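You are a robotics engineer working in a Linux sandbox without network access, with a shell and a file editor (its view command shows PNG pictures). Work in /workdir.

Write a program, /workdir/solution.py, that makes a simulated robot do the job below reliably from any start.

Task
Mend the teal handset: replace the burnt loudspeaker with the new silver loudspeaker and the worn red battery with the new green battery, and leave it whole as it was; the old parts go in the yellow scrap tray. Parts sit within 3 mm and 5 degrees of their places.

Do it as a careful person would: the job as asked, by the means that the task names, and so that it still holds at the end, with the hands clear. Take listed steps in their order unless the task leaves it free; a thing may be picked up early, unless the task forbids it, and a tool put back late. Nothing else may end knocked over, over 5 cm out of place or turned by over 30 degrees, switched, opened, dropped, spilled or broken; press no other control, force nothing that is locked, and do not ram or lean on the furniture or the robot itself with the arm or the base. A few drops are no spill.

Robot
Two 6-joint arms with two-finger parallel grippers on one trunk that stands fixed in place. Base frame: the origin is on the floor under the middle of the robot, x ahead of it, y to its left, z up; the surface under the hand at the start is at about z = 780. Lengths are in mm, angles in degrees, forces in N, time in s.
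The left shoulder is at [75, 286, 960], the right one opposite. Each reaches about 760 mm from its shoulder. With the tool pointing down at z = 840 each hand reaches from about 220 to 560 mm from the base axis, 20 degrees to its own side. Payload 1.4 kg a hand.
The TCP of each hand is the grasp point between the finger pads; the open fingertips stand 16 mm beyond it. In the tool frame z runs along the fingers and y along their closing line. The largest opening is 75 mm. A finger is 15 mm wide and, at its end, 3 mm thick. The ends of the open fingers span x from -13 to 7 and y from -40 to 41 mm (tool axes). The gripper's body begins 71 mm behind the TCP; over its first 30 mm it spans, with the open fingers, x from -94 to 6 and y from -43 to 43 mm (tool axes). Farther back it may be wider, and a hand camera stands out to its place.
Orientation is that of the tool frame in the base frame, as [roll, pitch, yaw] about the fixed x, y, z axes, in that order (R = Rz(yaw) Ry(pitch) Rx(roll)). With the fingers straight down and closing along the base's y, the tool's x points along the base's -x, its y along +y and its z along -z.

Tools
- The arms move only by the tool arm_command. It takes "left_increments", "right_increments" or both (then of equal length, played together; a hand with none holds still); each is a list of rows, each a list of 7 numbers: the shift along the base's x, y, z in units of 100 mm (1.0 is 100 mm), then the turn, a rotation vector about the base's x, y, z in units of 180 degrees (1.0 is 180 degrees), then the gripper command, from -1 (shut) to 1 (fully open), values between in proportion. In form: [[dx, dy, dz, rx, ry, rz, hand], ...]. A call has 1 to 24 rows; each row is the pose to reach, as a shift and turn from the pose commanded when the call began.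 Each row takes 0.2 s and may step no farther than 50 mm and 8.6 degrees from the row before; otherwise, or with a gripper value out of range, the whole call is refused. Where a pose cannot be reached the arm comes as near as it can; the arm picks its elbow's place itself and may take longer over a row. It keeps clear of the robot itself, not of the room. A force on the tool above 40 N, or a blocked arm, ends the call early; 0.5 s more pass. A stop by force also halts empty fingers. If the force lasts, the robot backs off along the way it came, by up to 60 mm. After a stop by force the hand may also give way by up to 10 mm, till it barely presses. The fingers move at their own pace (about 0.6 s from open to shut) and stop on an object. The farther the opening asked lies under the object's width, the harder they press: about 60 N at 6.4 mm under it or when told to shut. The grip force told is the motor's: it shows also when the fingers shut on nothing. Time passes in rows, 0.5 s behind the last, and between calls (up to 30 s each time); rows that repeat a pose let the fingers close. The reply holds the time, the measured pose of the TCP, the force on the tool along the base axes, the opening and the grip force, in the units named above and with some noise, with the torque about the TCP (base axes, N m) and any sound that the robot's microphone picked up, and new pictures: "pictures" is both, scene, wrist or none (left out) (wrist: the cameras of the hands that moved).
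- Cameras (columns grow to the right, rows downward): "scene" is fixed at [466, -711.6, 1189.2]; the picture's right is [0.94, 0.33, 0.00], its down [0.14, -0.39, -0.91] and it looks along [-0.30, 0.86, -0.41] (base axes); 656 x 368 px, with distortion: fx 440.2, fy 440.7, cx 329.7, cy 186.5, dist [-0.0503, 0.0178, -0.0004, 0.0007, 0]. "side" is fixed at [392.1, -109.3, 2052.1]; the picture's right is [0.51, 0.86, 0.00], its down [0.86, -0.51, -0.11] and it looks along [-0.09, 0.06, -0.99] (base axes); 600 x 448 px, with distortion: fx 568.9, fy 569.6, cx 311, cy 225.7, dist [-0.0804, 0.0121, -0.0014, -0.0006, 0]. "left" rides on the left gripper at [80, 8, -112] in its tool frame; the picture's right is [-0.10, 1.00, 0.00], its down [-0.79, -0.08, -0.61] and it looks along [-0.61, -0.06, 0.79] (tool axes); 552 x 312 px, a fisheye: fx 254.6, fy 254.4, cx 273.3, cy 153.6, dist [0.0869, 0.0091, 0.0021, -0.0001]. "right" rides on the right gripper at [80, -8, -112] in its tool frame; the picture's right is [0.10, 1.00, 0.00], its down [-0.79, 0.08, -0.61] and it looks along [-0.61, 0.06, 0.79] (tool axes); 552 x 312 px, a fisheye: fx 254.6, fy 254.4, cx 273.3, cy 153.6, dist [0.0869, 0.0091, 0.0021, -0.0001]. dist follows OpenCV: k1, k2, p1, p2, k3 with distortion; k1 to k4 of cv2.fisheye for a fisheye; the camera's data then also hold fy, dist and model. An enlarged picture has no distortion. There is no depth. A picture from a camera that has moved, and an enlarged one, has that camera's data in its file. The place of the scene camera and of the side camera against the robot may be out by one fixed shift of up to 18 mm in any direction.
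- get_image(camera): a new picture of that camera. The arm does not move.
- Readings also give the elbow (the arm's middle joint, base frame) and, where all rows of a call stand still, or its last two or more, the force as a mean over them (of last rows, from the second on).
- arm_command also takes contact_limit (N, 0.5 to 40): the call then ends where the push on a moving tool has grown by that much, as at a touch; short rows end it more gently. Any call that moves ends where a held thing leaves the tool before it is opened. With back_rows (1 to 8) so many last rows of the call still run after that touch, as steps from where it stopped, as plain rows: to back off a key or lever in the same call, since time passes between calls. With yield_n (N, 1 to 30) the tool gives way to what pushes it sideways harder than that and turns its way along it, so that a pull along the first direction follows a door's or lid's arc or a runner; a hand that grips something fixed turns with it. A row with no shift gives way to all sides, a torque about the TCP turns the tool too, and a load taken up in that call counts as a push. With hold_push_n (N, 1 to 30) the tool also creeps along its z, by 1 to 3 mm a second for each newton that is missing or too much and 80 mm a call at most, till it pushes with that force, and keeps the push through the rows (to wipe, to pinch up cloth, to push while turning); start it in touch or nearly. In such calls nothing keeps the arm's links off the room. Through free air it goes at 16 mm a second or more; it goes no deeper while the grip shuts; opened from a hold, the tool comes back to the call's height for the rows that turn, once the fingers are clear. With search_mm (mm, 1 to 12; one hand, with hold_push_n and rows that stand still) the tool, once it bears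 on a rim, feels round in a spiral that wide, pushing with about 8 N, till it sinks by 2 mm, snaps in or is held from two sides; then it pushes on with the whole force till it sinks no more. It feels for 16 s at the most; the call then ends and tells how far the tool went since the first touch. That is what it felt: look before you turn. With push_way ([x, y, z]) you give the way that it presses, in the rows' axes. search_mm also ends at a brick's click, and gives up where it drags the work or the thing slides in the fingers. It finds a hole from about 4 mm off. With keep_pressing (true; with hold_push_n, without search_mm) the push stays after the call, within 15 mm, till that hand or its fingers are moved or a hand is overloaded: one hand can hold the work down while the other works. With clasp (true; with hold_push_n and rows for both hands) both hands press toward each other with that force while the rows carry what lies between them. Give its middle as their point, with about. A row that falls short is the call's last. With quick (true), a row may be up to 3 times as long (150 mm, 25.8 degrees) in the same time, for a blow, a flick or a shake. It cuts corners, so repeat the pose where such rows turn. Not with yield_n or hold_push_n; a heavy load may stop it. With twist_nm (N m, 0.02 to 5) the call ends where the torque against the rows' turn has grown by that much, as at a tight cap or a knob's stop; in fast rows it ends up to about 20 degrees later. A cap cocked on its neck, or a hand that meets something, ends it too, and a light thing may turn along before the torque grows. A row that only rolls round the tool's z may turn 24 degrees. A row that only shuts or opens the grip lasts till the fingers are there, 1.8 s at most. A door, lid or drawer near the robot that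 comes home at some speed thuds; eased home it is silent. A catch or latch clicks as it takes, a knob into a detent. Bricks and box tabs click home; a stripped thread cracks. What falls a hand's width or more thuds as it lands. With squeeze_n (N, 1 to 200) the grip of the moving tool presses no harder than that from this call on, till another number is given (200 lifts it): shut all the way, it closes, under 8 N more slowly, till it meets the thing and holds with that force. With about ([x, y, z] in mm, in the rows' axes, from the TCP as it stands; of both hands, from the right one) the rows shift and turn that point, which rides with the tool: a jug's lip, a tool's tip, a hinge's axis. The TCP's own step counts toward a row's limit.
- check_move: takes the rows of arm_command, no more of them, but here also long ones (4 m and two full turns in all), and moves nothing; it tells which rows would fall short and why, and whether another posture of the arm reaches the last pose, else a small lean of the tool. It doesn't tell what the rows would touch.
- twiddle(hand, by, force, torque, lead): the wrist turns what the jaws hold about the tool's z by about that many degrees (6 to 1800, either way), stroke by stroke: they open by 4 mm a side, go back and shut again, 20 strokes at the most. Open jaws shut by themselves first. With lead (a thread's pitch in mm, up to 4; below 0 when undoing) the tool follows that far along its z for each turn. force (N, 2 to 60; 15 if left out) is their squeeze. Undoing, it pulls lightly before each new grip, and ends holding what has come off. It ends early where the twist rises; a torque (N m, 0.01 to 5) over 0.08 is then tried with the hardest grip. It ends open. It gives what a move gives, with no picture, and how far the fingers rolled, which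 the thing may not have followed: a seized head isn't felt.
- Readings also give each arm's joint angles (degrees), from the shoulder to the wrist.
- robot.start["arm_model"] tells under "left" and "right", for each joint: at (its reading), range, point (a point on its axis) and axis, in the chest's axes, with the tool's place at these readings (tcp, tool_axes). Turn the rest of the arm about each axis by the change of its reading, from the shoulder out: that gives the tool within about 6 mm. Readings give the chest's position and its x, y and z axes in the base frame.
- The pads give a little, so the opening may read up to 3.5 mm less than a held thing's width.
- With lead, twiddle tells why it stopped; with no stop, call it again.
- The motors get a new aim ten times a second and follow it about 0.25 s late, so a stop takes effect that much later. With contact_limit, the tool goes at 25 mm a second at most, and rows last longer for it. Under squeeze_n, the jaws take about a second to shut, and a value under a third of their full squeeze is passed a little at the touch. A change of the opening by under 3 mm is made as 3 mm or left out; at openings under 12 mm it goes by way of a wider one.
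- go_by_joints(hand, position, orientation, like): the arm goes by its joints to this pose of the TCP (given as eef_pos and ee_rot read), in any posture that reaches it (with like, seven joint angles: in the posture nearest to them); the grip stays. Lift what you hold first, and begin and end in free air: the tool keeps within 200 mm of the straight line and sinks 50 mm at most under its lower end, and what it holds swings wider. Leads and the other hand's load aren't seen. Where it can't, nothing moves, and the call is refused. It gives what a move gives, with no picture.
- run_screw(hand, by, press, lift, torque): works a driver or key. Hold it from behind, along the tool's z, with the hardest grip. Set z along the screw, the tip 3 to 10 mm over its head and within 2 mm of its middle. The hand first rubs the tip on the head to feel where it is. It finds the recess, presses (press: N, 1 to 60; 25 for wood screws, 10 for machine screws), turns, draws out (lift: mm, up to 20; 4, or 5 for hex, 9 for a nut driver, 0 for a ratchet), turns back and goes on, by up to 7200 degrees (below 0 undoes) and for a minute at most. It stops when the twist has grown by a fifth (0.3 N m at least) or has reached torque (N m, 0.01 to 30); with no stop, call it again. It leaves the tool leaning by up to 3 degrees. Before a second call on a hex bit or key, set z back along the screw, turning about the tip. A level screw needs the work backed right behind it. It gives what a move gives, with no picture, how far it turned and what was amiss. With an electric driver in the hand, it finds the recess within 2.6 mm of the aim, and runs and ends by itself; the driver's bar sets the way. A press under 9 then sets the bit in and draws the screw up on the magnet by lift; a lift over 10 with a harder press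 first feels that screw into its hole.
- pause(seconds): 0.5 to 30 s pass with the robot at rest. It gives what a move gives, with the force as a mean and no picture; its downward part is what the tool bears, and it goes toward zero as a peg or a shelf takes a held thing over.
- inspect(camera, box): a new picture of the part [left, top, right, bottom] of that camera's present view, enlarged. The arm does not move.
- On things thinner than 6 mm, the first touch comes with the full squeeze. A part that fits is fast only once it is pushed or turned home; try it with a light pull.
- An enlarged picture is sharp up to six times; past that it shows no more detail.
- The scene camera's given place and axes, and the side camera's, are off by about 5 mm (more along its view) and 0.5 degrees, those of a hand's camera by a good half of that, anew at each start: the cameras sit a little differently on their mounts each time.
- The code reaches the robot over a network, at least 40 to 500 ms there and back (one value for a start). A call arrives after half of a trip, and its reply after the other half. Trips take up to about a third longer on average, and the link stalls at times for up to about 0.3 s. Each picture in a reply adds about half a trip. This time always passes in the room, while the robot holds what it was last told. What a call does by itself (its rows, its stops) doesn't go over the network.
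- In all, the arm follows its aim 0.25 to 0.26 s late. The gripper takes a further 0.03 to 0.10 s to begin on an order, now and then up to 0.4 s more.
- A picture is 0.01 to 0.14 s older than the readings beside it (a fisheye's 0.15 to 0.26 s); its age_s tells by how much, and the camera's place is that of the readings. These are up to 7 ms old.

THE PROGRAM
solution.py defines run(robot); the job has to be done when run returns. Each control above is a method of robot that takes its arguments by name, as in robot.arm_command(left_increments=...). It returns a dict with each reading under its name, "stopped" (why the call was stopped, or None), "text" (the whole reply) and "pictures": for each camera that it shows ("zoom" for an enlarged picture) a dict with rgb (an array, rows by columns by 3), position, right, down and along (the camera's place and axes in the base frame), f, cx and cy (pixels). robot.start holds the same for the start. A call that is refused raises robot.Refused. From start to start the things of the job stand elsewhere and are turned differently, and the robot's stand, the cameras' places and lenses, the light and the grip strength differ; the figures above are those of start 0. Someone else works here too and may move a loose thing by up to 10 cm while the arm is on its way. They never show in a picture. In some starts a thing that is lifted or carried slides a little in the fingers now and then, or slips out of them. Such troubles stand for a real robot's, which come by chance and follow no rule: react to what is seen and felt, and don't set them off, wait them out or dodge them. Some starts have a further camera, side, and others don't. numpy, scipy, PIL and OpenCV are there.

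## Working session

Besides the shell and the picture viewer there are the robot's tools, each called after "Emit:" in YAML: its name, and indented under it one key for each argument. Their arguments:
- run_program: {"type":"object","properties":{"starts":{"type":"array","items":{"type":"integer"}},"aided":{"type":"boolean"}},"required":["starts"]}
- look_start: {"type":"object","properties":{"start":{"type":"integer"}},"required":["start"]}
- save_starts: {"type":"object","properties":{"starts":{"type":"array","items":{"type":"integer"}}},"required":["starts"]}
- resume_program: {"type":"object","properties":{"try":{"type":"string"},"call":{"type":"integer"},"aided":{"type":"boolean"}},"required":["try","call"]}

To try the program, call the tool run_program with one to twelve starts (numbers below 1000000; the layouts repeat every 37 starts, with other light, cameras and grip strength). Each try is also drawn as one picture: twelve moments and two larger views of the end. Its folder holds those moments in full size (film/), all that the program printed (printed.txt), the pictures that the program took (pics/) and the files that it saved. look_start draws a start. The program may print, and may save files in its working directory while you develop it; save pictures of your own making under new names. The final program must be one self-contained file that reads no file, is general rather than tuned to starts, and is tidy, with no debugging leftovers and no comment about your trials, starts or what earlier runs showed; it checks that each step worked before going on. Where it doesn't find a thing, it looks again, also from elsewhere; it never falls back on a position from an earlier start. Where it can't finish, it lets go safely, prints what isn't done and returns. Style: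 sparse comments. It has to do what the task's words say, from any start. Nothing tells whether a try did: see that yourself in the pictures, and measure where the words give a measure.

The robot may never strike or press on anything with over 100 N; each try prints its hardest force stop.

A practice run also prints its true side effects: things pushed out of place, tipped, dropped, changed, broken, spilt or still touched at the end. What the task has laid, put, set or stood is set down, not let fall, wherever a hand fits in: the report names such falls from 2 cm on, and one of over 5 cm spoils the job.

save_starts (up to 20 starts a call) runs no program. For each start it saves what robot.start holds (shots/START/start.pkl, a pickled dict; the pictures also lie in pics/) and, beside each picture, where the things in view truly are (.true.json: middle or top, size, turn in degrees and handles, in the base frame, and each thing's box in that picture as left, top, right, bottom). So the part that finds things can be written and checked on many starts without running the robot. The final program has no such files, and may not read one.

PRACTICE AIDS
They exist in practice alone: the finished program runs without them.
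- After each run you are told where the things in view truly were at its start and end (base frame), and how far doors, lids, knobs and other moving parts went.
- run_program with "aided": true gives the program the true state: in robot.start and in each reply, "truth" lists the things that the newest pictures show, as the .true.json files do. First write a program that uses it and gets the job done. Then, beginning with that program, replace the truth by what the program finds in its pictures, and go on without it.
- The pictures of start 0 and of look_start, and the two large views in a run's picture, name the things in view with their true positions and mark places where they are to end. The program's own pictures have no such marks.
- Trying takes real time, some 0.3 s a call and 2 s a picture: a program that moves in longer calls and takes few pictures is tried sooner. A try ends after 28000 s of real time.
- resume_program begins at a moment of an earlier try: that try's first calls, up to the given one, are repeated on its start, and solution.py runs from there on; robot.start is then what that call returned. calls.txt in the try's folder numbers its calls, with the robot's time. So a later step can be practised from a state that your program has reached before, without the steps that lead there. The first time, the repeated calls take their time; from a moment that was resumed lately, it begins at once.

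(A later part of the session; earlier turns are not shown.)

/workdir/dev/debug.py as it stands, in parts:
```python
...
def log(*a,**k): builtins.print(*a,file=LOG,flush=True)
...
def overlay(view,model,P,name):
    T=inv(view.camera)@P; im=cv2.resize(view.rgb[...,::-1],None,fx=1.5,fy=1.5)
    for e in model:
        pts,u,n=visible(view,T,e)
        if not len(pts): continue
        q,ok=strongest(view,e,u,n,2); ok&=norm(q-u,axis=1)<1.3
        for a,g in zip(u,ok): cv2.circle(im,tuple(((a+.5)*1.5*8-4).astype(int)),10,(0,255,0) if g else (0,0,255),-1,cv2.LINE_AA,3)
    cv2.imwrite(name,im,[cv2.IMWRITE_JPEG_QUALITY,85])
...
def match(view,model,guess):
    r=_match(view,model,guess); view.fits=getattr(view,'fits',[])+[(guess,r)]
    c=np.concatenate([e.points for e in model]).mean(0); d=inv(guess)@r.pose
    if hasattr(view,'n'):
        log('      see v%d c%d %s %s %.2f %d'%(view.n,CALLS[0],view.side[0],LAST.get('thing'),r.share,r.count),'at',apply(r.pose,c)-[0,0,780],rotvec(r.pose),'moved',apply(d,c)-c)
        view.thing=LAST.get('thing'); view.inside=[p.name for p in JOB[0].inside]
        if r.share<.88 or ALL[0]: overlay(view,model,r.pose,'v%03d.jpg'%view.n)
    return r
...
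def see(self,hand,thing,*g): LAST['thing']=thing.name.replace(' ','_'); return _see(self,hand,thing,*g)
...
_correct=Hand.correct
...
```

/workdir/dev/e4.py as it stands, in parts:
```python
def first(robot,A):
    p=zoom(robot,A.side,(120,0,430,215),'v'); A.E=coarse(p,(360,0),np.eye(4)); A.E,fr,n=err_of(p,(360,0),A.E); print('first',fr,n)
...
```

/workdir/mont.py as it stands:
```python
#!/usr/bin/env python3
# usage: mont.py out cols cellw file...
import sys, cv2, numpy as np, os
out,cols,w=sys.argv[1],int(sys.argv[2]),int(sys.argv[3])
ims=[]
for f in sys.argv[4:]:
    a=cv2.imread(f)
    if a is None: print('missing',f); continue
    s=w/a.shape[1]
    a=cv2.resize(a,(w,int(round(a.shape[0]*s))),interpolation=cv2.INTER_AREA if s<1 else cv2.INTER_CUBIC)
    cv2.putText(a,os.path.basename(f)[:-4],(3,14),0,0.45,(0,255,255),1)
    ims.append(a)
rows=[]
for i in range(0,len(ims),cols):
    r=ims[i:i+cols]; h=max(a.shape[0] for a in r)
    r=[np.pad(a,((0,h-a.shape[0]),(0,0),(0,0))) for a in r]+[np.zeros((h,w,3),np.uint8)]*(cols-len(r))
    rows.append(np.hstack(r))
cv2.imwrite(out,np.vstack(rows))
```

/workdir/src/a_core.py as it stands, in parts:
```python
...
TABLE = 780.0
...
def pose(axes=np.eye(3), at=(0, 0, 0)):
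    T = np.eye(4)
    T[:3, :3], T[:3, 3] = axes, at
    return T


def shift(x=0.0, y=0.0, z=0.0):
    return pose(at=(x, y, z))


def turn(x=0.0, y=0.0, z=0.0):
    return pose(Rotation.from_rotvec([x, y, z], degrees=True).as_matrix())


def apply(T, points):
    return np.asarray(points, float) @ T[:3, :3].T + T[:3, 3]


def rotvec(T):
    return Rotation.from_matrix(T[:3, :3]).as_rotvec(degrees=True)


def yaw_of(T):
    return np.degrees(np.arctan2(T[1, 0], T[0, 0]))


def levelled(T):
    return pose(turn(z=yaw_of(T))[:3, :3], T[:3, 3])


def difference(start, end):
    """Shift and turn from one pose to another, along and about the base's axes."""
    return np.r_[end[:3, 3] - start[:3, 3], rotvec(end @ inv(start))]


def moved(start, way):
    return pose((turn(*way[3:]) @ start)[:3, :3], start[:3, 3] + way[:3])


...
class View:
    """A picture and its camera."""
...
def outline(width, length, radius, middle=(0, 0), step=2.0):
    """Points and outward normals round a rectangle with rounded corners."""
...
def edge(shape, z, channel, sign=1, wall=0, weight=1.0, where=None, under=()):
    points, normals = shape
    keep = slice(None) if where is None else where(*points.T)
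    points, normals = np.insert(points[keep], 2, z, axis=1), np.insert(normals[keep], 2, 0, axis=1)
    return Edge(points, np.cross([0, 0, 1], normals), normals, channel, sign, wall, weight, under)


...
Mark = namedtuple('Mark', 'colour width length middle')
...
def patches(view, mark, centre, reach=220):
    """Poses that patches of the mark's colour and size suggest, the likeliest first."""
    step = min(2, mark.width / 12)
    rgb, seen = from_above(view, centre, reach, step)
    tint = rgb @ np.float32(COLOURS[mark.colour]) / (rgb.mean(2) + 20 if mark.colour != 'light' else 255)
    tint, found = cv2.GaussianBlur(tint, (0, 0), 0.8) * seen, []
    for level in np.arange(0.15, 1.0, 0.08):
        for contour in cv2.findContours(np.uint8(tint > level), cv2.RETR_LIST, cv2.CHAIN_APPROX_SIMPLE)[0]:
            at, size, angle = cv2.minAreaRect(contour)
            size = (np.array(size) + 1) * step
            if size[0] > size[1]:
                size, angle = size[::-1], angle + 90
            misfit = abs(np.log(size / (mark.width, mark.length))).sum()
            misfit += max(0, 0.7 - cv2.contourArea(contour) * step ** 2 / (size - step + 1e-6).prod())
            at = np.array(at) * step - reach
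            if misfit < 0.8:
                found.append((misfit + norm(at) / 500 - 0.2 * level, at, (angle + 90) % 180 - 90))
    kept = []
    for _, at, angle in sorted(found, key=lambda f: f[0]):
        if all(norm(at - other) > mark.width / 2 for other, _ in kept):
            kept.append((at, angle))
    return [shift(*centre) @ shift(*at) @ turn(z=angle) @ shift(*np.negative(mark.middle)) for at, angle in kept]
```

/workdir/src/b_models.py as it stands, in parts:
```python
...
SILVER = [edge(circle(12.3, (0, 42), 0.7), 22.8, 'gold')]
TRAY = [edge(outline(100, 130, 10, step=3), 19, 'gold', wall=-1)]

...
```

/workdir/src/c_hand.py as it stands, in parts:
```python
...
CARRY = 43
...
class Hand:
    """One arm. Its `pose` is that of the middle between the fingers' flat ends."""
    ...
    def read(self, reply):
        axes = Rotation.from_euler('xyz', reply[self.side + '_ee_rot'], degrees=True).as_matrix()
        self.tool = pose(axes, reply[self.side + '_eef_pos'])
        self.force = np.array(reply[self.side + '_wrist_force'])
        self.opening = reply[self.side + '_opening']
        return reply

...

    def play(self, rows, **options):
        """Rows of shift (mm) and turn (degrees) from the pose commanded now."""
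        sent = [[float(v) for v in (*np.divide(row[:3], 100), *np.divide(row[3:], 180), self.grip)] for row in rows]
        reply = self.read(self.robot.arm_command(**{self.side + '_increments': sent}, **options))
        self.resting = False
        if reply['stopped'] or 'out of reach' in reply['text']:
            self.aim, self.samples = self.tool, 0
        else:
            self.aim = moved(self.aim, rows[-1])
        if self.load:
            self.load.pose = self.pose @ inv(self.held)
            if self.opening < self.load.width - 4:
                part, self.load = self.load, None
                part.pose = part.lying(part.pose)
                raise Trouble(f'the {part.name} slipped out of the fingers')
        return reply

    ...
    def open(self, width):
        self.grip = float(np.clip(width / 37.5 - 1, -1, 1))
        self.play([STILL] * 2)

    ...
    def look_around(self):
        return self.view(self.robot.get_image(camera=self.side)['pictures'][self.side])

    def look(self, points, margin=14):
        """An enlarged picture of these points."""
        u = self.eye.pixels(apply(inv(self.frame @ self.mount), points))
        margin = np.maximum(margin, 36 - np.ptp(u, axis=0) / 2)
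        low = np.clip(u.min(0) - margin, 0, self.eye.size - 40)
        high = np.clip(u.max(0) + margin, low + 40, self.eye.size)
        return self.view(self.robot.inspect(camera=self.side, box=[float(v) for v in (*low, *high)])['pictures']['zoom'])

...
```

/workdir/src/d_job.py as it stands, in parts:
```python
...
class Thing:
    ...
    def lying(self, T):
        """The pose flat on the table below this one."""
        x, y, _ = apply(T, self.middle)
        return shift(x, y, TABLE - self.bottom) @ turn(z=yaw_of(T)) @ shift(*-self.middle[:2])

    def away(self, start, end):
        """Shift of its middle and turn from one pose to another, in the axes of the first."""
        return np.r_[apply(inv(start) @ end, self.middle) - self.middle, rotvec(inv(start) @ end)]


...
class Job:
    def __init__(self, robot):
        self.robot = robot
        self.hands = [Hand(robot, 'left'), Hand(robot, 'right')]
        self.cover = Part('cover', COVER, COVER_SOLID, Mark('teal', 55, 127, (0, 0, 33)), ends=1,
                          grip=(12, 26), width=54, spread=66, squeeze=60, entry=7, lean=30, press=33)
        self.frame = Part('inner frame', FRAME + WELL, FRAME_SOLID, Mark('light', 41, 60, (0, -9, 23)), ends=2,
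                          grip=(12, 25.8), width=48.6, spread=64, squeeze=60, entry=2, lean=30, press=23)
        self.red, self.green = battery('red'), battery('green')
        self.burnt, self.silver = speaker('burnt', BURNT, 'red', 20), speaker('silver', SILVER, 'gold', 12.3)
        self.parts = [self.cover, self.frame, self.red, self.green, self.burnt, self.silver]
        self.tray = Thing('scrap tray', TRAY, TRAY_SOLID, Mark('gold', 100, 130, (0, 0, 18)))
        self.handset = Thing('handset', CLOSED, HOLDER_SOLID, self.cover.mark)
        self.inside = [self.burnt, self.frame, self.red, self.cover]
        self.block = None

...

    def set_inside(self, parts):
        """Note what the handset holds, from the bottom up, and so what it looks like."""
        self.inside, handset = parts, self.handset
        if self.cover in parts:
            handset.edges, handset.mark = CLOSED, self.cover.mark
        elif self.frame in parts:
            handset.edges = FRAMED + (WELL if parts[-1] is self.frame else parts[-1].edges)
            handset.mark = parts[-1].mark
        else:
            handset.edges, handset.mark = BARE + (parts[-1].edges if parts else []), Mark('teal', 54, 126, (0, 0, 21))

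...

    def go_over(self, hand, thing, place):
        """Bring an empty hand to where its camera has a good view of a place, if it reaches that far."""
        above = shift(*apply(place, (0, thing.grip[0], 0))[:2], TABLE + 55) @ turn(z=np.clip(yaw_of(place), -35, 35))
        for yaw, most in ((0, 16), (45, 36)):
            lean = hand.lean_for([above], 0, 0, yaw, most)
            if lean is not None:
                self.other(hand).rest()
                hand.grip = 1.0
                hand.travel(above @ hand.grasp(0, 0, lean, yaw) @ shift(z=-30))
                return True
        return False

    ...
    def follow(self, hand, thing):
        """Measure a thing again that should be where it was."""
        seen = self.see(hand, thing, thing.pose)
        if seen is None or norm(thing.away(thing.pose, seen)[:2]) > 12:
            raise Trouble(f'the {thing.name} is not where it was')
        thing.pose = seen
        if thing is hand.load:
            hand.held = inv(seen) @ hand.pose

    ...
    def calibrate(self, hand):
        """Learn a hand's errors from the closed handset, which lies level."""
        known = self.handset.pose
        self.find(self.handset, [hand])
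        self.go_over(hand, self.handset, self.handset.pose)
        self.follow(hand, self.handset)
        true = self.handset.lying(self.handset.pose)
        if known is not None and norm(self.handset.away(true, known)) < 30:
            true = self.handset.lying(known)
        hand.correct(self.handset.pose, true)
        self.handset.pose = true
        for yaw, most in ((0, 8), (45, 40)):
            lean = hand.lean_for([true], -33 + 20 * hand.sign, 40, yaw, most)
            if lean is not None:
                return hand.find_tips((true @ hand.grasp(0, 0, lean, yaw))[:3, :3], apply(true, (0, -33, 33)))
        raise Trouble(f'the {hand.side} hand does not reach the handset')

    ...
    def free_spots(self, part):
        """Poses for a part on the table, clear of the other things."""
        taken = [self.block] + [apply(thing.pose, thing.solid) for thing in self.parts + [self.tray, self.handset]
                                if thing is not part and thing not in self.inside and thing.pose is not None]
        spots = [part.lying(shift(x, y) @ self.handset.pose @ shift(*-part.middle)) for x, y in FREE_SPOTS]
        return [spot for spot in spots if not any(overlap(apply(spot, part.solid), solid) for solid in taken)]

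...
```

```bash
    v=_view(self,p); v.n=len(SHOTS); v.side=self.side; v.pose=self.pose; v.opening=self.opening; v.call=CALLS[0]; v.truth=dict(TRUTH); SHOTS.append(v); return v
Hand.view=view
_see=Job.see
def see(self,hand,thing,*g): LAST['thing']=thing.name.replace(' ','_'); return _see(self,hand,thing,*g)
Job.see=see
_misfit=Job.misfit
def misfit(self,hand,part):
    m=_misfit(self,hand,part); log('    misfit',part.name,m,'F',hand.force,'held' if hand.load else '',hand.held[:3,3] if hand.load else ''); return m
Job.misfit=misfit
def wrap(cls,name):
    f=getattr(cls,name)
    def g(self,*a,**k):
        log('  *',name,'c%d'%CALLS[0],*[getattr(x,'name',getattr(x,'side',x if isinstance(x,(int,float)) else '')) for x in ((self,) if cls is Hand else ())+a])
        return f(self,*a,**k)
    setattr(cls,name,g)
for n in ('calibrate','find','take','pull_off','hold_down','lay','insert','seat','let_go','park','discard','install','carry_over'): wrap(Job,n)
_correct=Hand.correct
def correct(self,seen,true): _correct(self,seen,true); log('    correct',self.side,'bend',rotvec(self.bend),'offset',self.offset[:3,3])
Hand.correct=correct
_persist=Job.persist
def persist(self,step,*a):
    state={'call':CALLS[0],'hands':[{k:v for k,v in h.__dict__.items() if k not in ('robot','eye')} for h in self.hands],'poses':[t.pose for t in self.parts+[self.tray,self.handset]],'inside':[self.parts.index(p) for p in self.inside],'block':self.block}
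    STATES.append(state); log('STEP',len(STATES)-1,'call',CALLS[0]); return _persist(self,step,*a)
Job.persist=persist; STATES=[]
class Spy:
    def __init__(s,robot): s._r=robot; s.start=robot.start; s.Refused=robot.Refused; s.note(robot.start)
    def note(s,r):
        for t in r.get('truth') or []:
            if 'centre' in t: TRUTH[t['name']]=t
    def __getattr__(s,k):
        f=getattr(s._r,k)
        def g(**kw):
            r=f(**kw); CALLS[0]+=1; s.note(r)
            if k=='arm_command':
                side='left' if 'left_increments' in kw else 'right'; rows=kw[side+'_increments']
                extra=[l[:260] for l in r['text'].split('\n') if not l.startswith(('left_','right_','chest','t:','stops so far','truth')) and 'joints allow' not in l and l.strip()]
                extra=[l.replace("the force on the tool changed by as much as was asked; the commanded pose now lies on the row's line, as far along as the tool got",'touch') for l in extra]
                log('        c%d %s t%.0f n%d'%(CALLS[0],side[0],r['t'],len(rows)),np.round(np.array(rows[-1][:3])*100,1),'->',np.array(r[side+'_eef_pos'])-[0,0,780],'F',np.array(r[side+'_wrist_force']),'op',r[side+'_opening'],*[' > '+l for l in extra])
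            return r
        return g
def dump():
    out=[]
    for v in SHOTS:
        d={k:x for k,x in v.__dict__.items() if k not in ('channels','rgb','fits')}; d['png']=cv2.imencode('.jpg',v.rgb,[cv2.IMWRITE_JPEG_QUALITY,97])[1]; d['fits']=[(g,tuple(r)) for g,r in getattr(v,'fits',[])]; out.append(d)
    pickle.dump(out,open('shots.pkl','wb')); pickle.dump(STATES,open('states.pkl','wb'))
def loadshots(run):
    out=[]
    for d in pickle.load(open(run+'/shots.pkl','rb')):
        v=View.__new__(View); v.__dict__.update(d); v.channels={}
        if 'png' in d: v.rgb=cv2.imdecode(d['png'],1)
        out.append(v)
    return out
RESUME=None; STOP=None
_init=Job.__init__
def init(self,robot):
    JOB[0]=self
    if RESUME:
        now=robot.start; robot.start=pickle.load(open('/workdir/shots/%d/start.pkl'%int(RESUME[0].split('start')[1]),'rb'))
    _init(self,robot)
    if RESUME:
        STATES.extend(pickle.load(open('/workdir/runs/%s/states.pkl'%RESUME[0],'rb'))[:RESUME[1]+1]); st=STATES.pop(); CALLS[0]=st['call']
        for h,d in zip(self.hands,st['hands']): h.__dict__.update(d); h.read(now)
        for t,p in zip(self.parts+[self.tray,self.handset],st['poses']): t.pose=p
        self.set_inside([self.parts[i] for i in st['inside']]); self.block=st['block']
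Job.__init__=init
_steps=Job.steps
def steps(self): return _steps(self)[RESUME[1] if RESUME else 0:STOP]
Job.steps=steps
_run=run
def run(robot):
    t=time.time()
    try: _run(Spy(robot))
    except Exception: log(traceback.format_exc()); builtins.print(traceback.format_exc()[-600:])
    finally: log('real time',time.time()-t,'calls',CALLS[0],'pictures',len(SHOTS)); dump()
E
cat > b.sh <<'E'
#!/bin/bash
# ./b.sh ['python statements']  : development build
cd /workdir; cat src/*.py dev/debug.py > solution.py; echo "$1" >> solution.py; python3 -m py_compile solution.py
E
./b.sh 'STOP=4; ALL[0]=1'; echo ok
```

```text
ok
```

Emit:
run_program:
  starts: [0,1]
  aided: true

```text
start 0: the program ran to its end; ended at 32 s after 33 calls; force stops 0; side effects: none; picture: runs/032_start0/film.png
truly, at the start (base frame, mm): silver loudspeaker middle [360.0, -188.0, 797.0], turned -60.0 degrees; green battery middle [389.0, -238.0, 797.0], turned -60.0 degrees; teal handset middle [360.0, 0.0, 797.0], turned -90.0 degrees; inner frame middle [360.0, 0.0, 805.0], turned -90.0 degrees; teal cover middle [360.0, 0.0, 809.0], turned -90.0 degrees; yellow scrap tray top [355.0, 190.0, 784.0], turned -90.0 degrees; steel phone holder middle [360.0, 0.0, 789.0], turned -90.0 degrees; spares block middle [373.0, -222.0, 787.0], turned -60.0 degrees; yellow scrap tray middle [355.0, 190.0, 790.0], turned -90.0 degrees; speaker board middle [475.0, 0.0, 781.0], turned -90.0 degrees; soldering iron middle [515.0, 126.0, 811.0], turned 0.0 degrees; iron rest middle [515.0, 135.0, 800.0], turned -90.0 degrees; brass wool middle [625.0, 100.0, 794.0]; brass wool pot middle [625.0, 100.0, 795.0], turned -90.0 degrees; yellow cloth middle [661.0, -234.0, 783.0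], its own corners [[580.0, -162.0, 787.0], [590.0, -309.0, 783.0], [737.0, -304.0, 784.0], [724.0, -161.0, 783.0]], 100% lying open; spare battery middle [672.0, -75.0, 782.0], turned 94.0 degrees
truly, at the end (base frame, mm): silver loudspeaker middle [360.0, -188.0, 797.0], turned -60.0 degrees; green battery middle [389.0, -238.0, 797.0], turned -60.0 degrees; teal handset middle [360.0, 0.0, 797.0], turned -90.0 degrees; inner frame middle [360.0, 0.0, 805.0], turned -90.0 degrees; teal cover middle [360.0, 0.0, 809.0], turned -90.0 degrees; yellow scrap tray top [355.0, 190.0, 784.0], turned -90.0 degrees; spares block middle [373.0, -222.0, 787.0], turned -60.0 degrees; yellow scrap tray middle [355.0, 190.0, 790.0], turned -90.0 degrees; iron cord middle [502.0, 398.0, 786.0]; soldering iron middle [515.0, 126.0, 811.0], turned 0.0 degrees; iron rest middle [515.0, 135.0, 800.0], turned -90.0 degrees; steel phone holder middle [360.0, 0.0, 789.0], turned -90.0 degrees; station heat knob middle [599.0, 414.0, 807.0], turned to -120.0 degrees (shut -120.0, open 120.0); SIM adapter middle [582.0, 423.0, 781.0], turned 4.0 degrees; soldering station middle [638.0, 394.0, 805.0], turned -148.0 degrees; plastic card middle [616.0, 456.0, 780.0], turned -178.0 degrees
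truly, parts that move: station heat knob turns from -120 (shut) to 120 (open) degrees: -120 at the start, -120 to -120 on the way, -120 at the end
The handset is mended and the old parts are in the scrap tray.

start 1: the program ran to its end; ended at 27 s after 23 calls; force stops 0; side effects: none; picture: runs/032_start1/film.png
truly, at the start (base frame, mm): silver loudspeaker middle [569.0, -84.0, 797.0], turned -102.0 degrees; green battery middle [557.0, -141.0, 797.0], turned -102.0 degrees; teal handset middle [510.0, 100.0, 797.0], turned -90.0 degrees; inner frame middle [510.0, 100.0, 805.0], turned -90.0 degrees; teal cover middle [510.0, 100.0, 809.0], turned -90.0 degrees; yellow scrap tray top [505.0, 290.0, 784.0], turned -90.0 degrees; yellow scrap tray middle [505.0, 290.0, 790.0], turned -90.0 degrees; steel phone holder middle [510.0, 100.0, 789.0], turned -90.0 degrees; spares block middle [555.0, -118.0, 787.0], turned -102.0 degrees; soldering iron middle [665.0, 226.0, 811.0], turned 0.0 degrees; speaker board middle [625.0, 100.0, 781.0], turned -90.0 degrees; iron rest middle [665.0, 235.0, 800.0], turned -90.0 degrees
truly, at the end (base frame, mm): silver loudspeaker middle [569.0, -84.0, 797.0], turned -102.0 degrees; green battery middle [557.0, -141.0, 797.0], turned -102.0 degrees; teal handset middle [510.0, 100.0, 797.0], turned -90.0 degrees; inner frame middle [510.0, 100.0, 805.0], turned -90.0 degrees; teal cover middle [510.0, 100.0, 809.0], turned -90.0 degrees; yellow scrap tray top [505.0, 290.0, 784.0], turned -90.0 degrees; yellow scrap tray middle [505.0, 290.0, 790.0], turned -90.0 degrees; steel phone holder middle [510.0, 100.0, 789.0], turned -90.0 degrees; spares block middle [555.0, -118.0, 787.0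], turned -102.0 degrees; soldering iron middle [665.0, 226.0, 811.0], turned 0.0 degrees; iron rest middle [665.0, 235.0, 800.0], turned -90.0 degrees
truly, parts that move: station heat knob turns from -120 (shut) to 120 (open) degrees: -120 at the start, -120 to -120 on the way, -120 at the end
The handset is mended and the old parts are in the scrap tray.
```

```bash
cd /workdir; cut -c1-190 runs/032_start0/log.txt; cut -c1-190 runs/032_start1/log.txt
```

```text
STEP 0 call 0
  * calibrate c0 right
  * find c0 handset 
        c1 l t3 n12 [ -5.2 251.4 -31.4] -> [260.6 319.9 185.8] F [ 1.2 -0.2  1.3] op 75.0
        c2 r t6 n12 [  66.4  128.5 -116.5] -> [371.5  -9.4 101.4] F [-4.  -3.9 -0.3] op 75.0
      see v0 c3 r handset 0.99 324 at [358.39  -4.38  22.87] [-0.99  1.37 -0.1 ] moved [-12.61   4.02   2.8 ]
        c4 r t7 n1 [-13.3   3.9  -0.2] -> [358.5  -5.1 101. ] F [3.7 4.4 0.3] op 75.0
      see v1 c5 r handset 0.98 314 at [358.2   -4.5   23.42] [-0.88  1.05 -0.19] moved [-0.2  -0.13  0.54]
    correct right bend [ 1.05 -0.88  0.01] offset [-4.23 -3.53 -3.42]
        c6 r t8 n2 [  1.3 -46.2 -26.5] -> [360.2 -51.7  73.1] F [2.5 3.4 1.2] op 75.0
        c7 r t10 n2 [0. 0. 0.] -> [359.8 -52.1  73.1] F [ 1.   0.8 -0.1] op 24.3
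      tips v2 0.93 [-0.41  1.54 -1.6 ]
STEP 1 call 8
  * find c8 green battery 
        c9 r t12 n1 [ 0.1 -0.5 13.9] -> [361.3 -51.6  87.5] F [ 1.5  1.  -0.8] op 75.0
        c10 r t14 n7 [122.4  39.3  14.1] -> [481.6 -14.1 102.4] F [1.9 0.6 1.9] op 75.0
      see v3 c11 r green_battery 0.42 53 at [483.76  12.54 -18.46] [-0.08  0.74 -0.6 ] moved [ -2.83  16.6  -24.39]
      see v5 c13 r green_battery 0.42 53 at [477.51   4.18  -7.04] [ 0.39  1.12 -0.25] moved [  6.91  12.23 -12.97]
      see v5 c13 r green_battery 0.50 63 at [479.17  -5.35  -4.5 ] [  0.64   1.18 179.22] moved [ -5.51 -11.   -10.43]
      see v6 c14 r green_battery 0.45 56 at [335.    65.81  -3.9 ] [ 1.19 -0.53 -1.7 ] moved [-17.59  20.87  -9.83]
      see v6 c14 r green_battery 0.45 56 at [350.27  34.31  20.27] [  1.36   2.39 179.68] moved [ 5.39  2.34 14.34]
      see v7 c15 r green_battery 0.06 8 at [382.55 120.16  19.21] [ -0.9    1.81 -85.23] moved [17.17 16.28 13.28]
      see v7 c15 r green_battery 0.08 12 at [374.26 121.12  13.07] [ 0.68  0.5  94.88] moved [-13.14 -16.28   7.15]
        c16 r t18 n11 [ -84.7 -196.9    0.8] -> [ 396.4 -209.6  102.7] F [-2.4 -0.7 -0.1] op 75.0
      see v8 c17 r green_battery 0.18 27 at [ 391.5  -230.78   14.94] [-0.2   2.67 31.31] moved [ -9.84 -20.84   9.01]
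      see v10 c19 r green_battery 0.90 114 at [ 379.05 -238.29   15.42] [ 0.86  1.05 29.97] moved [ 0.81 -1.95  9.49]
      see v10 c19 r green_battery 0.65 82 at [ 384.46 -243.3    12.25] [  -0.71    2.45 -150.28] moved [0.06 0.7  6.32]
STEP 2 call 19
  * calibrate c19 left
  * find c19 handset 
        c20 r t21 n6 [-134.2 -109.3   85.1] -> [ 265.5 -319.3  188.3] F [ 1.4 -0.1  0.7] op 75.0
        c21 l t23 n10 [  97.8 -325.1  -84.9] -> [356.   -6.4 102.7] F [-3.9  4.5 -0.8] op 75.0
      see v11 c22 l handset 1.00 267 at [361.39  17.62  24.4 ] [1.89 1.62 0.63] moved [ 3.18 22.2   4.32]
        c23 l t24 n1 [ 3.4 23.3 -0.6] -> [358.9  17.3  99.4] F [-0.4  1.7 -0.1] op 75.0
      see v12 c24 l handset 0.95 301 at [362.35  16.62  24.19] [2.32 1.64 0.61] moved [ 0.95 -1.02 -0.15]
    correct left bend [-1.61 -2.35  0.81] offset [-10.58 -11.95  -4.52]
        c25 l t26 n1 [  4.2 -23.1 -24.8] -> [364.5  -5.3  75.3] F [-4.5  4.6 -0.4] op 75.0
        c26 l t27 n2 [0. 0. 0.] -> [364.1  -4.   74.2] F [ 1.8 -1.5  0.1] op 24.3
      tips v13 0.91 [ 6.93  2.13 -4.62]
STEP 3 call 27
  * find c27 scrap tray 
        c28 l t28 n1 [-0.3  1.4 10.5] -> [364.3  -3.1  84. ] F [-0.3 -0.2 -1.3] op 75.0
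        c29 l t30 n6 [  8.2 196.7  15.7] -> [373.6 191.1 101.7] F [ 2.  -0.4  0.1] op 75.0
      see v14 c30 l scrap_tray 0.65 70 at [352.07 169.36   0.59] [ 0.11  0.19 -0.2 ] moved [-16.06 -12.49 -18.41]
      see v16 c32 l scrap_tray 0.93 98 at [350.04 182.29  17.97] [-1.03  0.47 -0.21] moved [ 0.91  0.44 -1.03]
PRINT The handset is mended and the old parts are in the scrap tray.
  * let_go c32
        c33 l t32 n6 [-108.6  138.8   84.8] -> [265.  330.1 185.8] F [ 0.6 -0.5  1.1] op 75.0
real time 46.31312942504883 calls 33 pictures 17
STEP 0 call 0
  * calibrate c0 right
  * find c0 handset 
        c1 l t3 n12 [-58.3  86.9 -31.4] -> [260.8 319.3 185.8] F [ 0.5 -0.1 -1.4] op 74.9
        c2 r t6 n10 [ 241.2  170.4 -152.6] -> [501.9  85.8  97.6] F [-5.4 -3.1  0.1] op 74.9
      see v0 c3 r handset 0.99 301 at [510.17 110.43  26.4 ] [ 2.44 -0.72 -1.44] moved [-7.83  6.84  6.33]
        c4 r t7 n1 [-7.2  9.4 -0. ] -> [496.3  95.7  97.1] F [-5.3 -5.  -0.5] op 74.9
      see v1 c5 r handset 0.99 301 at [506.2  111.83  27.55] [ 2.15 -0.51 -1.52] moved [-3.98  1.35  1.14]
    correct right bend [ 0.99  1.88 -0.62] offset [ 1.9   7.57 -4.31]
        c6 r t8 n2 [-17.7 -46.  -20.8] -> [478.   50.   73.9] F [ 6.2  5.5 -0.1] op 74.9
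        c7 r t10 n2 [0. 0. 0.] -> [478.3  50.   74.8] F [-1.8  0.4 -0.3] op 24.2
      tips v2 0.86 [ 1.41  0.93 -0.87]
STEP 1 call 8
  * find c8 green battery 
        c9 r t11 n1 [ 0.7  0.2 15.5] -> [477.2  49.8  87.9] F [4.5 3.7 0.1] op 74.9
        c10 r t12 n7 [  82.8 -199.9   16.2] -> [ 558.4 -151.4  106.5] F [-7.2 -1.1 -0.8] op 74.9
      see v3 c11 r green_battery 0.99 125 at [ 555.68 -133.26   15.07] [ -0.96  -0.03 -12.94] moved [-11.05   1.85   9.15]
STEP 2 call 11
  * calibrate c11 left
  * find c11 handset 
        c12 r t15 n11 [-303.5 -170.8   83.4] -> [ 256.6 -319.   189.7] F [2.6 0.6 1. ] op 74.9
        c13 l t18 n10 [ 245.8 -207.3  -84.7] -> [507.3 114.2 101.8] F [-2.7  1.6  0.6] op 74.9
      see v4 c14 l handset 0.97 348 at [504.85 100.77  14.24] [-0.49  3.04  2.33] moved [ -1.09 -11.22  -5.84]
        c15 l t19 n1 [ -2.9 -11.   -0.1] -> [503.1 104.   99. ] F [-1.5  0.6 -1.4] op 74.9
      see v5 c16 l handset 0.91 283 at [503.06 100.61  17.45] [-0.09  2.78  2.58] moved [-1.96 -0.11  3.12]
    correct left bend [-2.51 -0.03  4.29] offset [-7.1  11.48  2.4 ]
        c17 l t21 n7 [-10.7 -24.6 -31.9] -> [491.8  77.4  68.2] F [ 4.6 -2.7  0.2] op 74.9
        c18 l t22 n2 [0. 0. 0.] -> [491.4  77.3  68.7] F [-1.4  0.2 -1. ] op 24.0
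      tips v6 0.91 [-0.83 -2.31  0.17]
STEP 3 call 19
  * find c19 scrap tray 
        c20 l t23 n1 [-1.1 -0.5 15.2] -> [490.   78.3  83.4] F [-3.   1.5 -1.8] op 74.6
        c21 l t25 n6 [ 24.1 203.9  15.3] -> [516.6 280.5  99.9] F [ 6.3 -1.1 -0.4] op 74.6
      see v7 c22 l scrap_tray 0.97 98 at [502.4  308.94  19.03] [-0.69  0.14 -3.39] moved [-9.82 16.57  0.03]
PRINT The handset is mended and the old parts are in the scrap tray.
  * let_go c22
        c23 l t27 n8 [-252.7   28.    84.7] -> [264.7 308.3 184.4] F [1.8 0.8 0.5] op 74.6
real time 35.18246078491211 calls 23 pictures 8
```

```bash
cd /workdir; python3 mont.py /tmp/m.png 3 520 runs/032_start0/v016.jpg runs/032_start1/v007.jpg runs/032_start0/v010.jpg runs/032_start1/v002.jpg runs/032_start1/v006.jpg runs/032_start1/v005.jpg && echo ok
```

```text
ok
```

View /tmp/m.png

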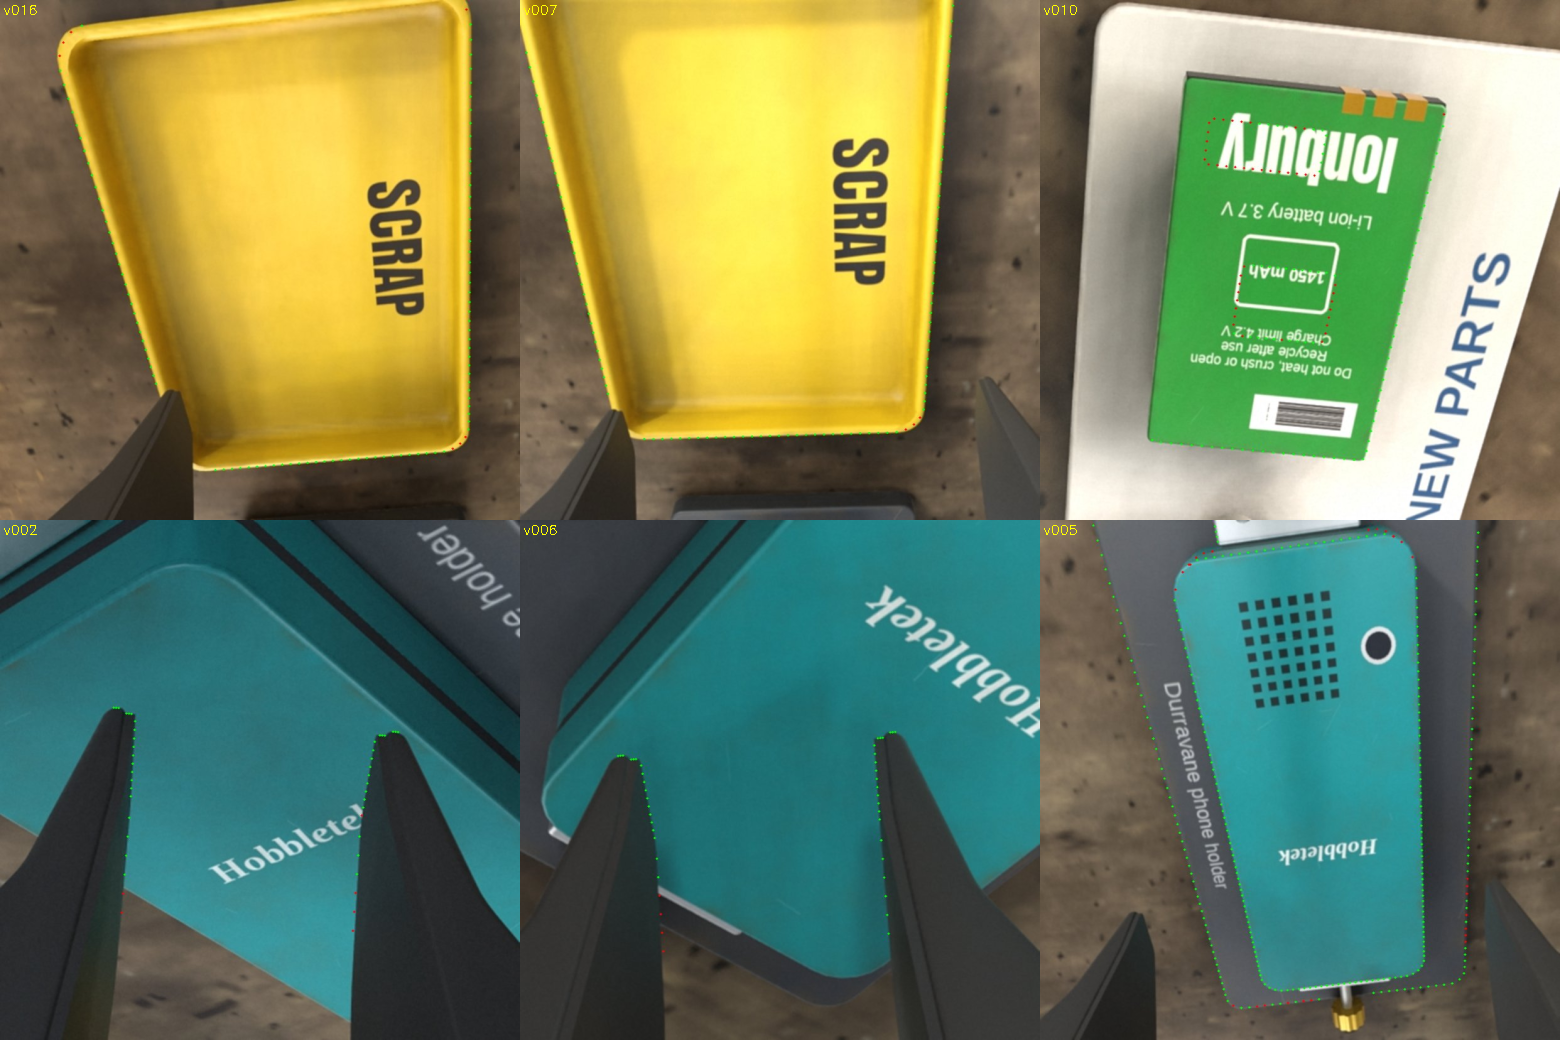

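```bash
cd /workdir; python3 - <<'E'
def sub(f,a,b,n=1):
    s=open(f).read(); assert s.count(a)>=1,(f,a); open(f,'w').write(s.replace(a,b) if n==0 else s.replace(a,b,n))
A,B,C,D=['src/%s.py'%n for n in ('a_core','b_models','c_hand','d_job')]
sub(B,"TRAY = [edge(outline(100, 130, 10, step=3), 19, 'gold', wall=-1)]","TRAY = [edge(outline(100, 130, 6, step=3), 19, 'gold')]")
s=open(C).read(); a=s.index('    def correct('); b=s.index('    def play(')
s=s[:a]+'''    def straighten(self, seen, yaw):
        """Learn the wrist's error from a level thing, and return where that thing then is."""
        wrist = self.frame @ shift(z=-150)
        swing = moved(wrist, np.r_[0, 0, 0, rotvec(turn(z=yaw) @ inv(seen))]) @ inv(wrist)
        self.bend = self.bend @ inv(self.frame) @ swing @ self.frame
        return swing @ seen

'''+s[b:]; open(C,'w').write(s)
s=open(D).read(); a=s.index("        true = self.handset.lying(self.handset.pose)"); b=s.index("        for yaw, most in ((0, 8)")
s=s[:a]+'''        seen = self.handset.pose
        agrees = known is not None and norm(self.handset.away(seen, known)) < 35
        seen = hand.straighten(seen, yaw_of(known if agrees else seen))
        true = self.handset.pose = self.handset.lying(known if agrees else seen)
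        hand.offset = shift(*difference(seen, true)[:3]) @ hand.offset
'''+s[b:]; s=s.replace("((0, 8), (45, 40))","((0, 12), (45, 40))"); open(D,'w').write(s)
# ranked hints
sub(A,'"""Poses that patches of the mark\'s colour and size suggest, the likeliest first."""','"""The misfit and pose of patches like the mark, the likeliest first."""')
sub(A,'''    for _, at, angle in sorted(found, key=lambda f: f[0]):
        if all(norm(at - other) > mark.width / 2 for other, _ in kept):
            kept.append((at, angle))
    return [shift(*centre) @ shift(*at) @ turn(z=angle) @ shift(*np.negative(mark.middle)) for at, angle in kept]''','''    for misfit, at, angle in sorted(found, key=lambda f: f[0]):
        if all(norm(at - other) > mark.width / 2 for _, other, _ in kept):
            kept.append((misfit, at, angle))
    return [(misfit, shift(*centre) @ shift(*at) @ turn(z=angle)) for misfit, at, angle in kept]''')
s=open(D).read(); a=s.index('    def see('); b=s.index('    def go_over(')
s=s[:a]+'''    def see(self, hand, thing, guess):
        """The pose of a thing that is near the guess, or None."""
        view = hand.look(apply(guess, thing.solid))
        if thing not in self.parts:
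            for part in self.loose():
                if (abs(apply(inv(guess) @ part.pose, part.middle)[:2]) < (60, 100)).all():
                    view.hidden.append(apply(inv(view.camera) @ part.pose, part.solid))
        found = match(view, thing.edges, guess)
        if found.share < 0.85 and thing.ends == 2 and thing is not hand.load:
            reverse = shift(*thing.mark.middle) @ turn(z=180) @ shift(*np.negative(thing.mark.middle))
            found = max(found, match(view, thing.edges, guess @ reverse), key=merit)
        height = apply(found.pose, thing.solid)[:, 2].min() - TABLE
        if found.share > 0.72 and found.count > 25 and -20 < height < CARRY + 25:
            return found.pose
        return None

    def hints(self, views, thing, near, reach):
        """Poses that the colours in the pictures suggest for a thing, turned as little as may be."""
        found = [patch for view in views for patch in patches(view, thing.mark, apply(near, thing.mark.middle), reach)[:3]]
        for _, T in sorted(found, key=lambda patch: patch[0]):
            angle = (yaw_of(T) - yaw_of(near) + 90) % 180 - 90 if thing.ends else 0
            yield shift(*T[:3, 3]) @ turn(z=yaw_of(near) + angle) @ shift(*np.negative(thing.mark.middle))

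    def spot(self, hand, thing, near):
        """Look for a thing from where the hand is, and note its pose."""
        seen = self.see(hand, thing, near)
        if seen is None:
            hints = self.hints([hand.look_around()], thing, levelled(near), 170)
            seen = next((T for T in (self.see(hand, thing, hint) for hint in hints) if T is not None), None)
        if seen is not None:
            thing.pose = seen
        return seen is not None

    def places(self, thing):
        """Where to look for a thing, the likeliest place first."""
        pictures = self.robot.start['pictures']
        if thing.pose is None:
            centre = shift(430, 0) if self.handset.pose is None else self.handset.pose
            near, reach = thing.lying(centre @ shift(*-thing.middle)), 300
            yield from self.hints([View(picture) for picture in pictures.values()], thing, near, reach)
        else:
            near, reach = levelled(thing.pose), 160
            yield thing.pose
        views = [View(self.robot.get_image(camera=name)['pictures'][name]) for name in ('side', 'scene') if name in pictures]
        yield from self.hints(views, thing, near, reach)
        for angle in np.radians((90, 270, 180, 0, 135, 225, 45, 315)):
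            yield shift(0.65 * reach * np.cos(angle), 0.65 * reach * np.sin(angle)) @ near

'''+s[b:]
s=s.replace('''    def set_inside(self''','''    def loose(self):
        return [part for part in self.parts if part not in self.inside and part.pose is not None]

    def set_inside(self''')
s=s.replace('''        taken = [self.block] + [apply(thing.pose, thing.solid) for thing in self.parts + [self.tray, self.handset]
                                if thing is not part and thing not in self.inside and thing.pose is not None]
''','''        others = [thing for thing in self.loose() + [self.tray, self.handset] if thing is not part]
        taken = [self.block] + [apply(thing.pose, thing.solid) for thing in others]
''')
s=s.replace("if seen is None or norm(thing.away(thing.pose, seen)[:2]) > 12:","if seen is None or norm(thing.away(thing.pose, seen)) > 18:")
s=s.replace("Mark('gold', 100, 130, (0, 0, 18)))\n","Mark('gold', 100, 130, (0, 0, 18)))\n        self.tray.grip = (15, 25)\n")
open(D,'w').write(s)
sub('dev/debug.py',"""_correct=Hand.correct
def correct(self,seen,true): _correct(self,seen,true); log('    correct',self.side,'bend',rotvec(self.bend),'offset',self.offset[:3,3])
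Hand.correct=correct""","""_ft=Hand.find_tips
def find_tips(self,*a): log('    correct',self.side,'bend',rotvec(self.bend),'offset',self.offset[:3,3]); _ft(self,*a)
Hand.find_tips=find_tips""")
sub('dev/debug.py',"if r.share<.88 or ALL[0]: overlay(view,model,r.pose,'v%03d.jpg'%view.n)","if r.share<.88 or ALL[0]: overlay(view,model,r.pose,'v%03d%s.jpg'%(view.n,'r'*(len(view.fits)-1)))")
E
cat > /tmp/sub.py <<'E'
def sub(f,a,b,n=1):
    s=open(f).read(); assert s.count(a)>=1,(f,a); open(f,'w').write(s.replace(a,b) if n==0 else s.replace(a,b,n))
def between(f,a,b,new):
    s=open(f).read(); i=s.index(a); j=s.index(b,i); open(f,'w').write(s[:i]+new+s[j:])
A,B,C,D=['/workdir/src/%s.py'%n for n in ('a_core','b_models','c_hand','d_job')]
G='/workdir/dev/debug.py'
E
./b.sh 'TRIES=3'; echo ok
```

```text
ok
```

Emit:
run_program:
  starts: [0]
  aided: true

```text
start 0: the program ran to its end; ended at 88 s after 83 calls; force stops 0; side effects: none; picture: runs/033_start0/film.png
truly, at the start (base frame, mm): silver loudspeaker middle [360.0, -188.0, 797.0], turned -60.0 degrees; green battery middle [389.0, -238.0, 797.0], turned -60.0 degrees; teal handset middle [360.0, 0.0, 797.0], turned -90.0 degrees; inner frame middle [360.0, 0.0, 805.0], turned -90.0 degrees; teal cover middle [360.0, 0.0, 809.0], turned -90.0 degrees; yellow scrap tray top [355.0, 190.0, 784.0], turned -90.0 degrees; steel phone holder middle [360.0, 0.0, 789.0], turned -90.0 degrees; spares block middle [373.0, -222.0, 787.0], turned -60.0 degrees; yellow scrap tray middle [355.0, 190.0, 790.0], turned -90.0 degrees; speaker board middle [475.0, 0.0, 781.0], turned -90.0 degrees; soldering iron middle [515.0, 126.0, 811.0], turned 0.0 degrees; iron rest middle [515.0, 135.0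, 800.0], turned -90.0 degrees; brass wool middle [625.0, 100.0, 794.0]; brass wool pot middle [625.0, 100.0, 795.0], turned -90.0 degrees; yellow cloth middle [661.0, -234.0, 783.0], its own corners [[580.0, -162.0, 787.0], [590.0, -309.0, 783.0], [737.0, -304.0, 784.0], [724.0, -161.0, 783.0]], 100% lying open; spare battery middle [672.0, -75.0, 782.0], turned 94.0 degrees
truly, at the end (base frame, mm): silver loudspeaker middle [360.0, -188.0, 797.0], turned -60.0 degrees; green battery middle [389.0, -238.0, 797.0], turned -60.0 degrees; teal handset middle [360.0, 0.0, 797.0], turned -90.0 degrees; inner frame middle [360.0, 0.0, 805.0], turned -90.0 degrees; teal cover middle [360.0, 0.0, 809.0], turned -90.0 degrees; yellow scrap tray top [355.0, 190.0, 784.0], turned -90.0 degrees; spares block middle [373.0, -222.0, 787.0], turned -60.0 degrees; yellow scrap tray middle [355.0, 190.0, 790.0], turned -90.0 degrees; iron cord middle [502.0, 398.0, 786.0]; soldering iron middle [515.0, 126.0, 811.0], turned 0.0 degrees; iron rest middle [515.0, 135.0, 800.0], turned -90.0 degrees; steel phone holder middle [360.0, 0.0, 789.0], turned -90.0 degrees; station heat knob middle [599.0, 414.0, 807.0], turned to -120.0 degrees (shut -120.0, open 120.0); SIM adapter middle [582.0, 423.0, 781.0], turned 4.0 degrees; plastic card middle [616.0, 456.0, 780.0], turned -178.0 degrees; soldering station middle [638.0, 394.0, 805.0], turned -148.0 degrees
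truly, parts that move: station heat knob turns from -120 (shut) to 120 (open) degrees: -120 at the start, -120 to -120 on the way, -120 at the end
Trying again: the holder was not made out.
Trying again: the holder was not made out.
Trying again: the holder was not made out.
Stopped, as it failed 3 times. Not done: take the cover off; scrap the red battery; take the inner frame off; scrap the burnt loudspeaker; fit the silver loudspeaker; fit the inner frame; fit the green battery; fit the cover.
```

```bash
cd /workdir; sed -n '/STEP 4/,$p' runs/033_start0/log.txt | cut -c1-190 | head -48; ls runs/033_start0/*.jpg
```

```text
STEP 4 call 34
  * park c34 cover
  * take c34 left cover 0
  * find c34 handset 
        c35 l t35 n6 [  20.2 -189.5    0.1] -> [363.8   7.9 103.1] F [-3.2  3.1 -0.7] op 75.0
      see v18 c36 l handset 0.99 292 at [364.14  -3.4   19.42] [ 0.42  0.16 -0.54] moved [-1.08 -0.97 -0.66]
        c37 l t36 n2 [ -0.9  10.6 -30. ] -> [361.3  19.2  70.8] F [ 1.3 -2.   0.2] op 66.0
      see v19 c38 l handset 0.91 275 at [363.75  -3.59  19.54] [ 0.54  0.15 -0.61] moved [-0.39 -0.2   0.12]
        c39 l t38 n3 [  0.   -0.4 -18.3] -> [362.2  18.9  54.8] F [0.6 0.8 1.1] op 66.0
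      see v20 c40 l handset 0.86 209 at [363.76  -3.98  19.2 ] [-0.02  0.11 -0.55] moved [ 0.01 -0.39 -0.34]
        c41 l t40 n4 [ -0.   -0.3 -11.9] -> [363.4  18.5  43.7] F [-0.3 -0.3  0.6] op 66.0
      see v21 c42 l handset 0.90 203 at [363.89  -2.73  19.13] [-0.05  0.15 -0.54] moved [ 0.12  1.26 -0.06]
        c43 l t41 n2 [-0.2  1.2 -0.6] -> [363.4  19.   42.9] F [0.1 0.3 0.5] op 66.0
      see v22 c44 l handset 0.90 199 at [363.87  -2.78  18.96] [-0.    0.16 -0.54] moved [-0.02 -0.05 -0.17]
        c45 l t42 n2 [-0.4  0.1 -0.4] -> [363.3  19.   42.8] F [ 0.4 -0.2  0.9] op 66.0
      see v23 c46 l handset 0.90 199 at [363.84  -2.84  19.03] [-0.01  0.16 -0.55] moved [-0.03 -0.06  0.07]
        c47 l t44 n2 [-0.3  0.1 -0.2] -> [362.7  19.4  41.9] F [-0.2 -1.   0.4] op 66.0
      see v24 c48 l handset 0.92 202 at [363.85  -2.86  19.09] [-0.02  0.15 -0.55] moved [ 0.01 -0.02  0.06]
        c49 l t46 n3 [0. 0. 0.] -> [362.2  19.6  42. ] F [-1.   0.4  0.4] op 54.0
  * pull_off c49 left
  * hold_down c49 right 16
        c50 r t48 n10 [  11.8  311.7 -104.4] -> [268.  -12.5  83.6] F [-0.4 -1.8  0.3] op 0.0
      see v25 c51 r handset 0.66 135 at [366.69  -0.19  19.12] [ 0.3  -0.92  0.19] moved [2.82 2.7  0.04]
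PRINT Trying again: the holder was not made out.
  * let_go c51
        c52 l t50 n2 [0. 0. 0.] -> [362.1  19.5  42.2] F [0.4 0.8 0. ] op 66.0
        c53 l t51 n2 [-0.4  0.2 45.1] -> [362.4  19.2  85.6] F [ 0.1  0.3 -1.1] op 66.0
  * park c53 cover
  * take c53 left cover 0
  * find c53 handset 
        c54 r t54 n10 [ -11.4 -311.2  104.7] -> [ 259.7 -321.6  188.4] F [-1.3 -0.2 -1.6] op 0.0
        c55 l t55 n1 [ -0.1 -12.1  15.4] -> [362.9   6.8 102.8] F [-2.3  2.3 -1.7] op 75.0
      see v26 c56 l handset 0.99 290 at [362.79  -3.92  19.27] [ 0.39  0.14 -0.73] moved [-1.05 -1.08  0.17]
        c57 l t56 n2 [ -1.   10.8 -30. ] -> [360.2  17.3  72. ] F [ 1.4 -1.3  0. ] op 66.0
      see v27 c58 l handset 0.96 289 at [364.38  -3.48  19.23] [ 0.53  0.11 -0.58] moved [ 1.58  0.46 -0.03]
        c59 l t58 n3 [  1.9   0.7 -18.9] -> [362.6  18.2  54.6] F [-0.1  0.3  1.2] op 66.0
      see v28 c60 l handset 0.86 208 at [364.    -3.77  19.17] [-0.08  0.09 -0.54] moved [-0.37 -0.29 -0.06]
        c61 l t60 n4 [ -0.3   0.1 -11.6] -> [362.5  18.9  41.5] F [-3.2  3.3 -0.4] op 66.0
      see v29 c62 l handset 0.91 201 at [364.44  -2.81  19.28] [-0.01  0.08 -0.52] moved [0.43 0.97 0.11]
        c63 l t61 n3 [0. 0. 0.] -> [362.3  19.   41.7] F [-2.6  1.7  0.7] op 53.9
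  * pull_off c63 left
  * hold_down c63 right 16
        c64 r t64 n10 [  12.1  311.2 -105.3] -> [270.5 -12.5  82.1] F [-0.5 -2.3  1. ] op 0.0
      see v30 c65 r handset 0.65 133 at [365.58   0.06  18.54] [ 0.03 -0.66  0.07] moved [ 1.12  2.88 -0.74]
PRINT Trying again: the holder was not made out.
  * let_go c65
        c66 l t66 n2 [0. 0. 0.] -> [362.2  18.8  41.8] F [-0.2  0.6  0.3] op 65.9
        c67 l t67 n2 [-0.3  0.2 45.1] -> [362.6  19.1  83.5] F [-0.1 -0.9 -0.6] op 65.9
runs/033_start0/v002.jpg
runs/033_start0/v003.jpg
runs/033_start0/v003r.jpg
runs/033_start0/v005.jpg
runs/033_start0/v005r.jpg
runs/033_start0/v006.jpg
runs/033_start0/v006r.jpg
runs/033_start0/v007.jpg
runs/033_start0/v007r.jpg
runs/033_start0/v008.jpg
runs/033_start0/v008r.jpg
runs/033_start0/v010.jpg
runs/033_start0/v010r.jpg
runs/033_start0/v011.jpg
runs/033_start0/v011r.jpg
runs/033_start0/v012.jpg
runs/033_start0/v012r.jpg
runs/033_start0/v014.jpg
runs/033_start0/v016.jpg
runs/033_start0/v020.jpg
runs/033_start0/v025.jpg
runs/033_start0/v028.jpg
runs/033_start0/v030.jpg
runs/033_start0/v035.jpg
```

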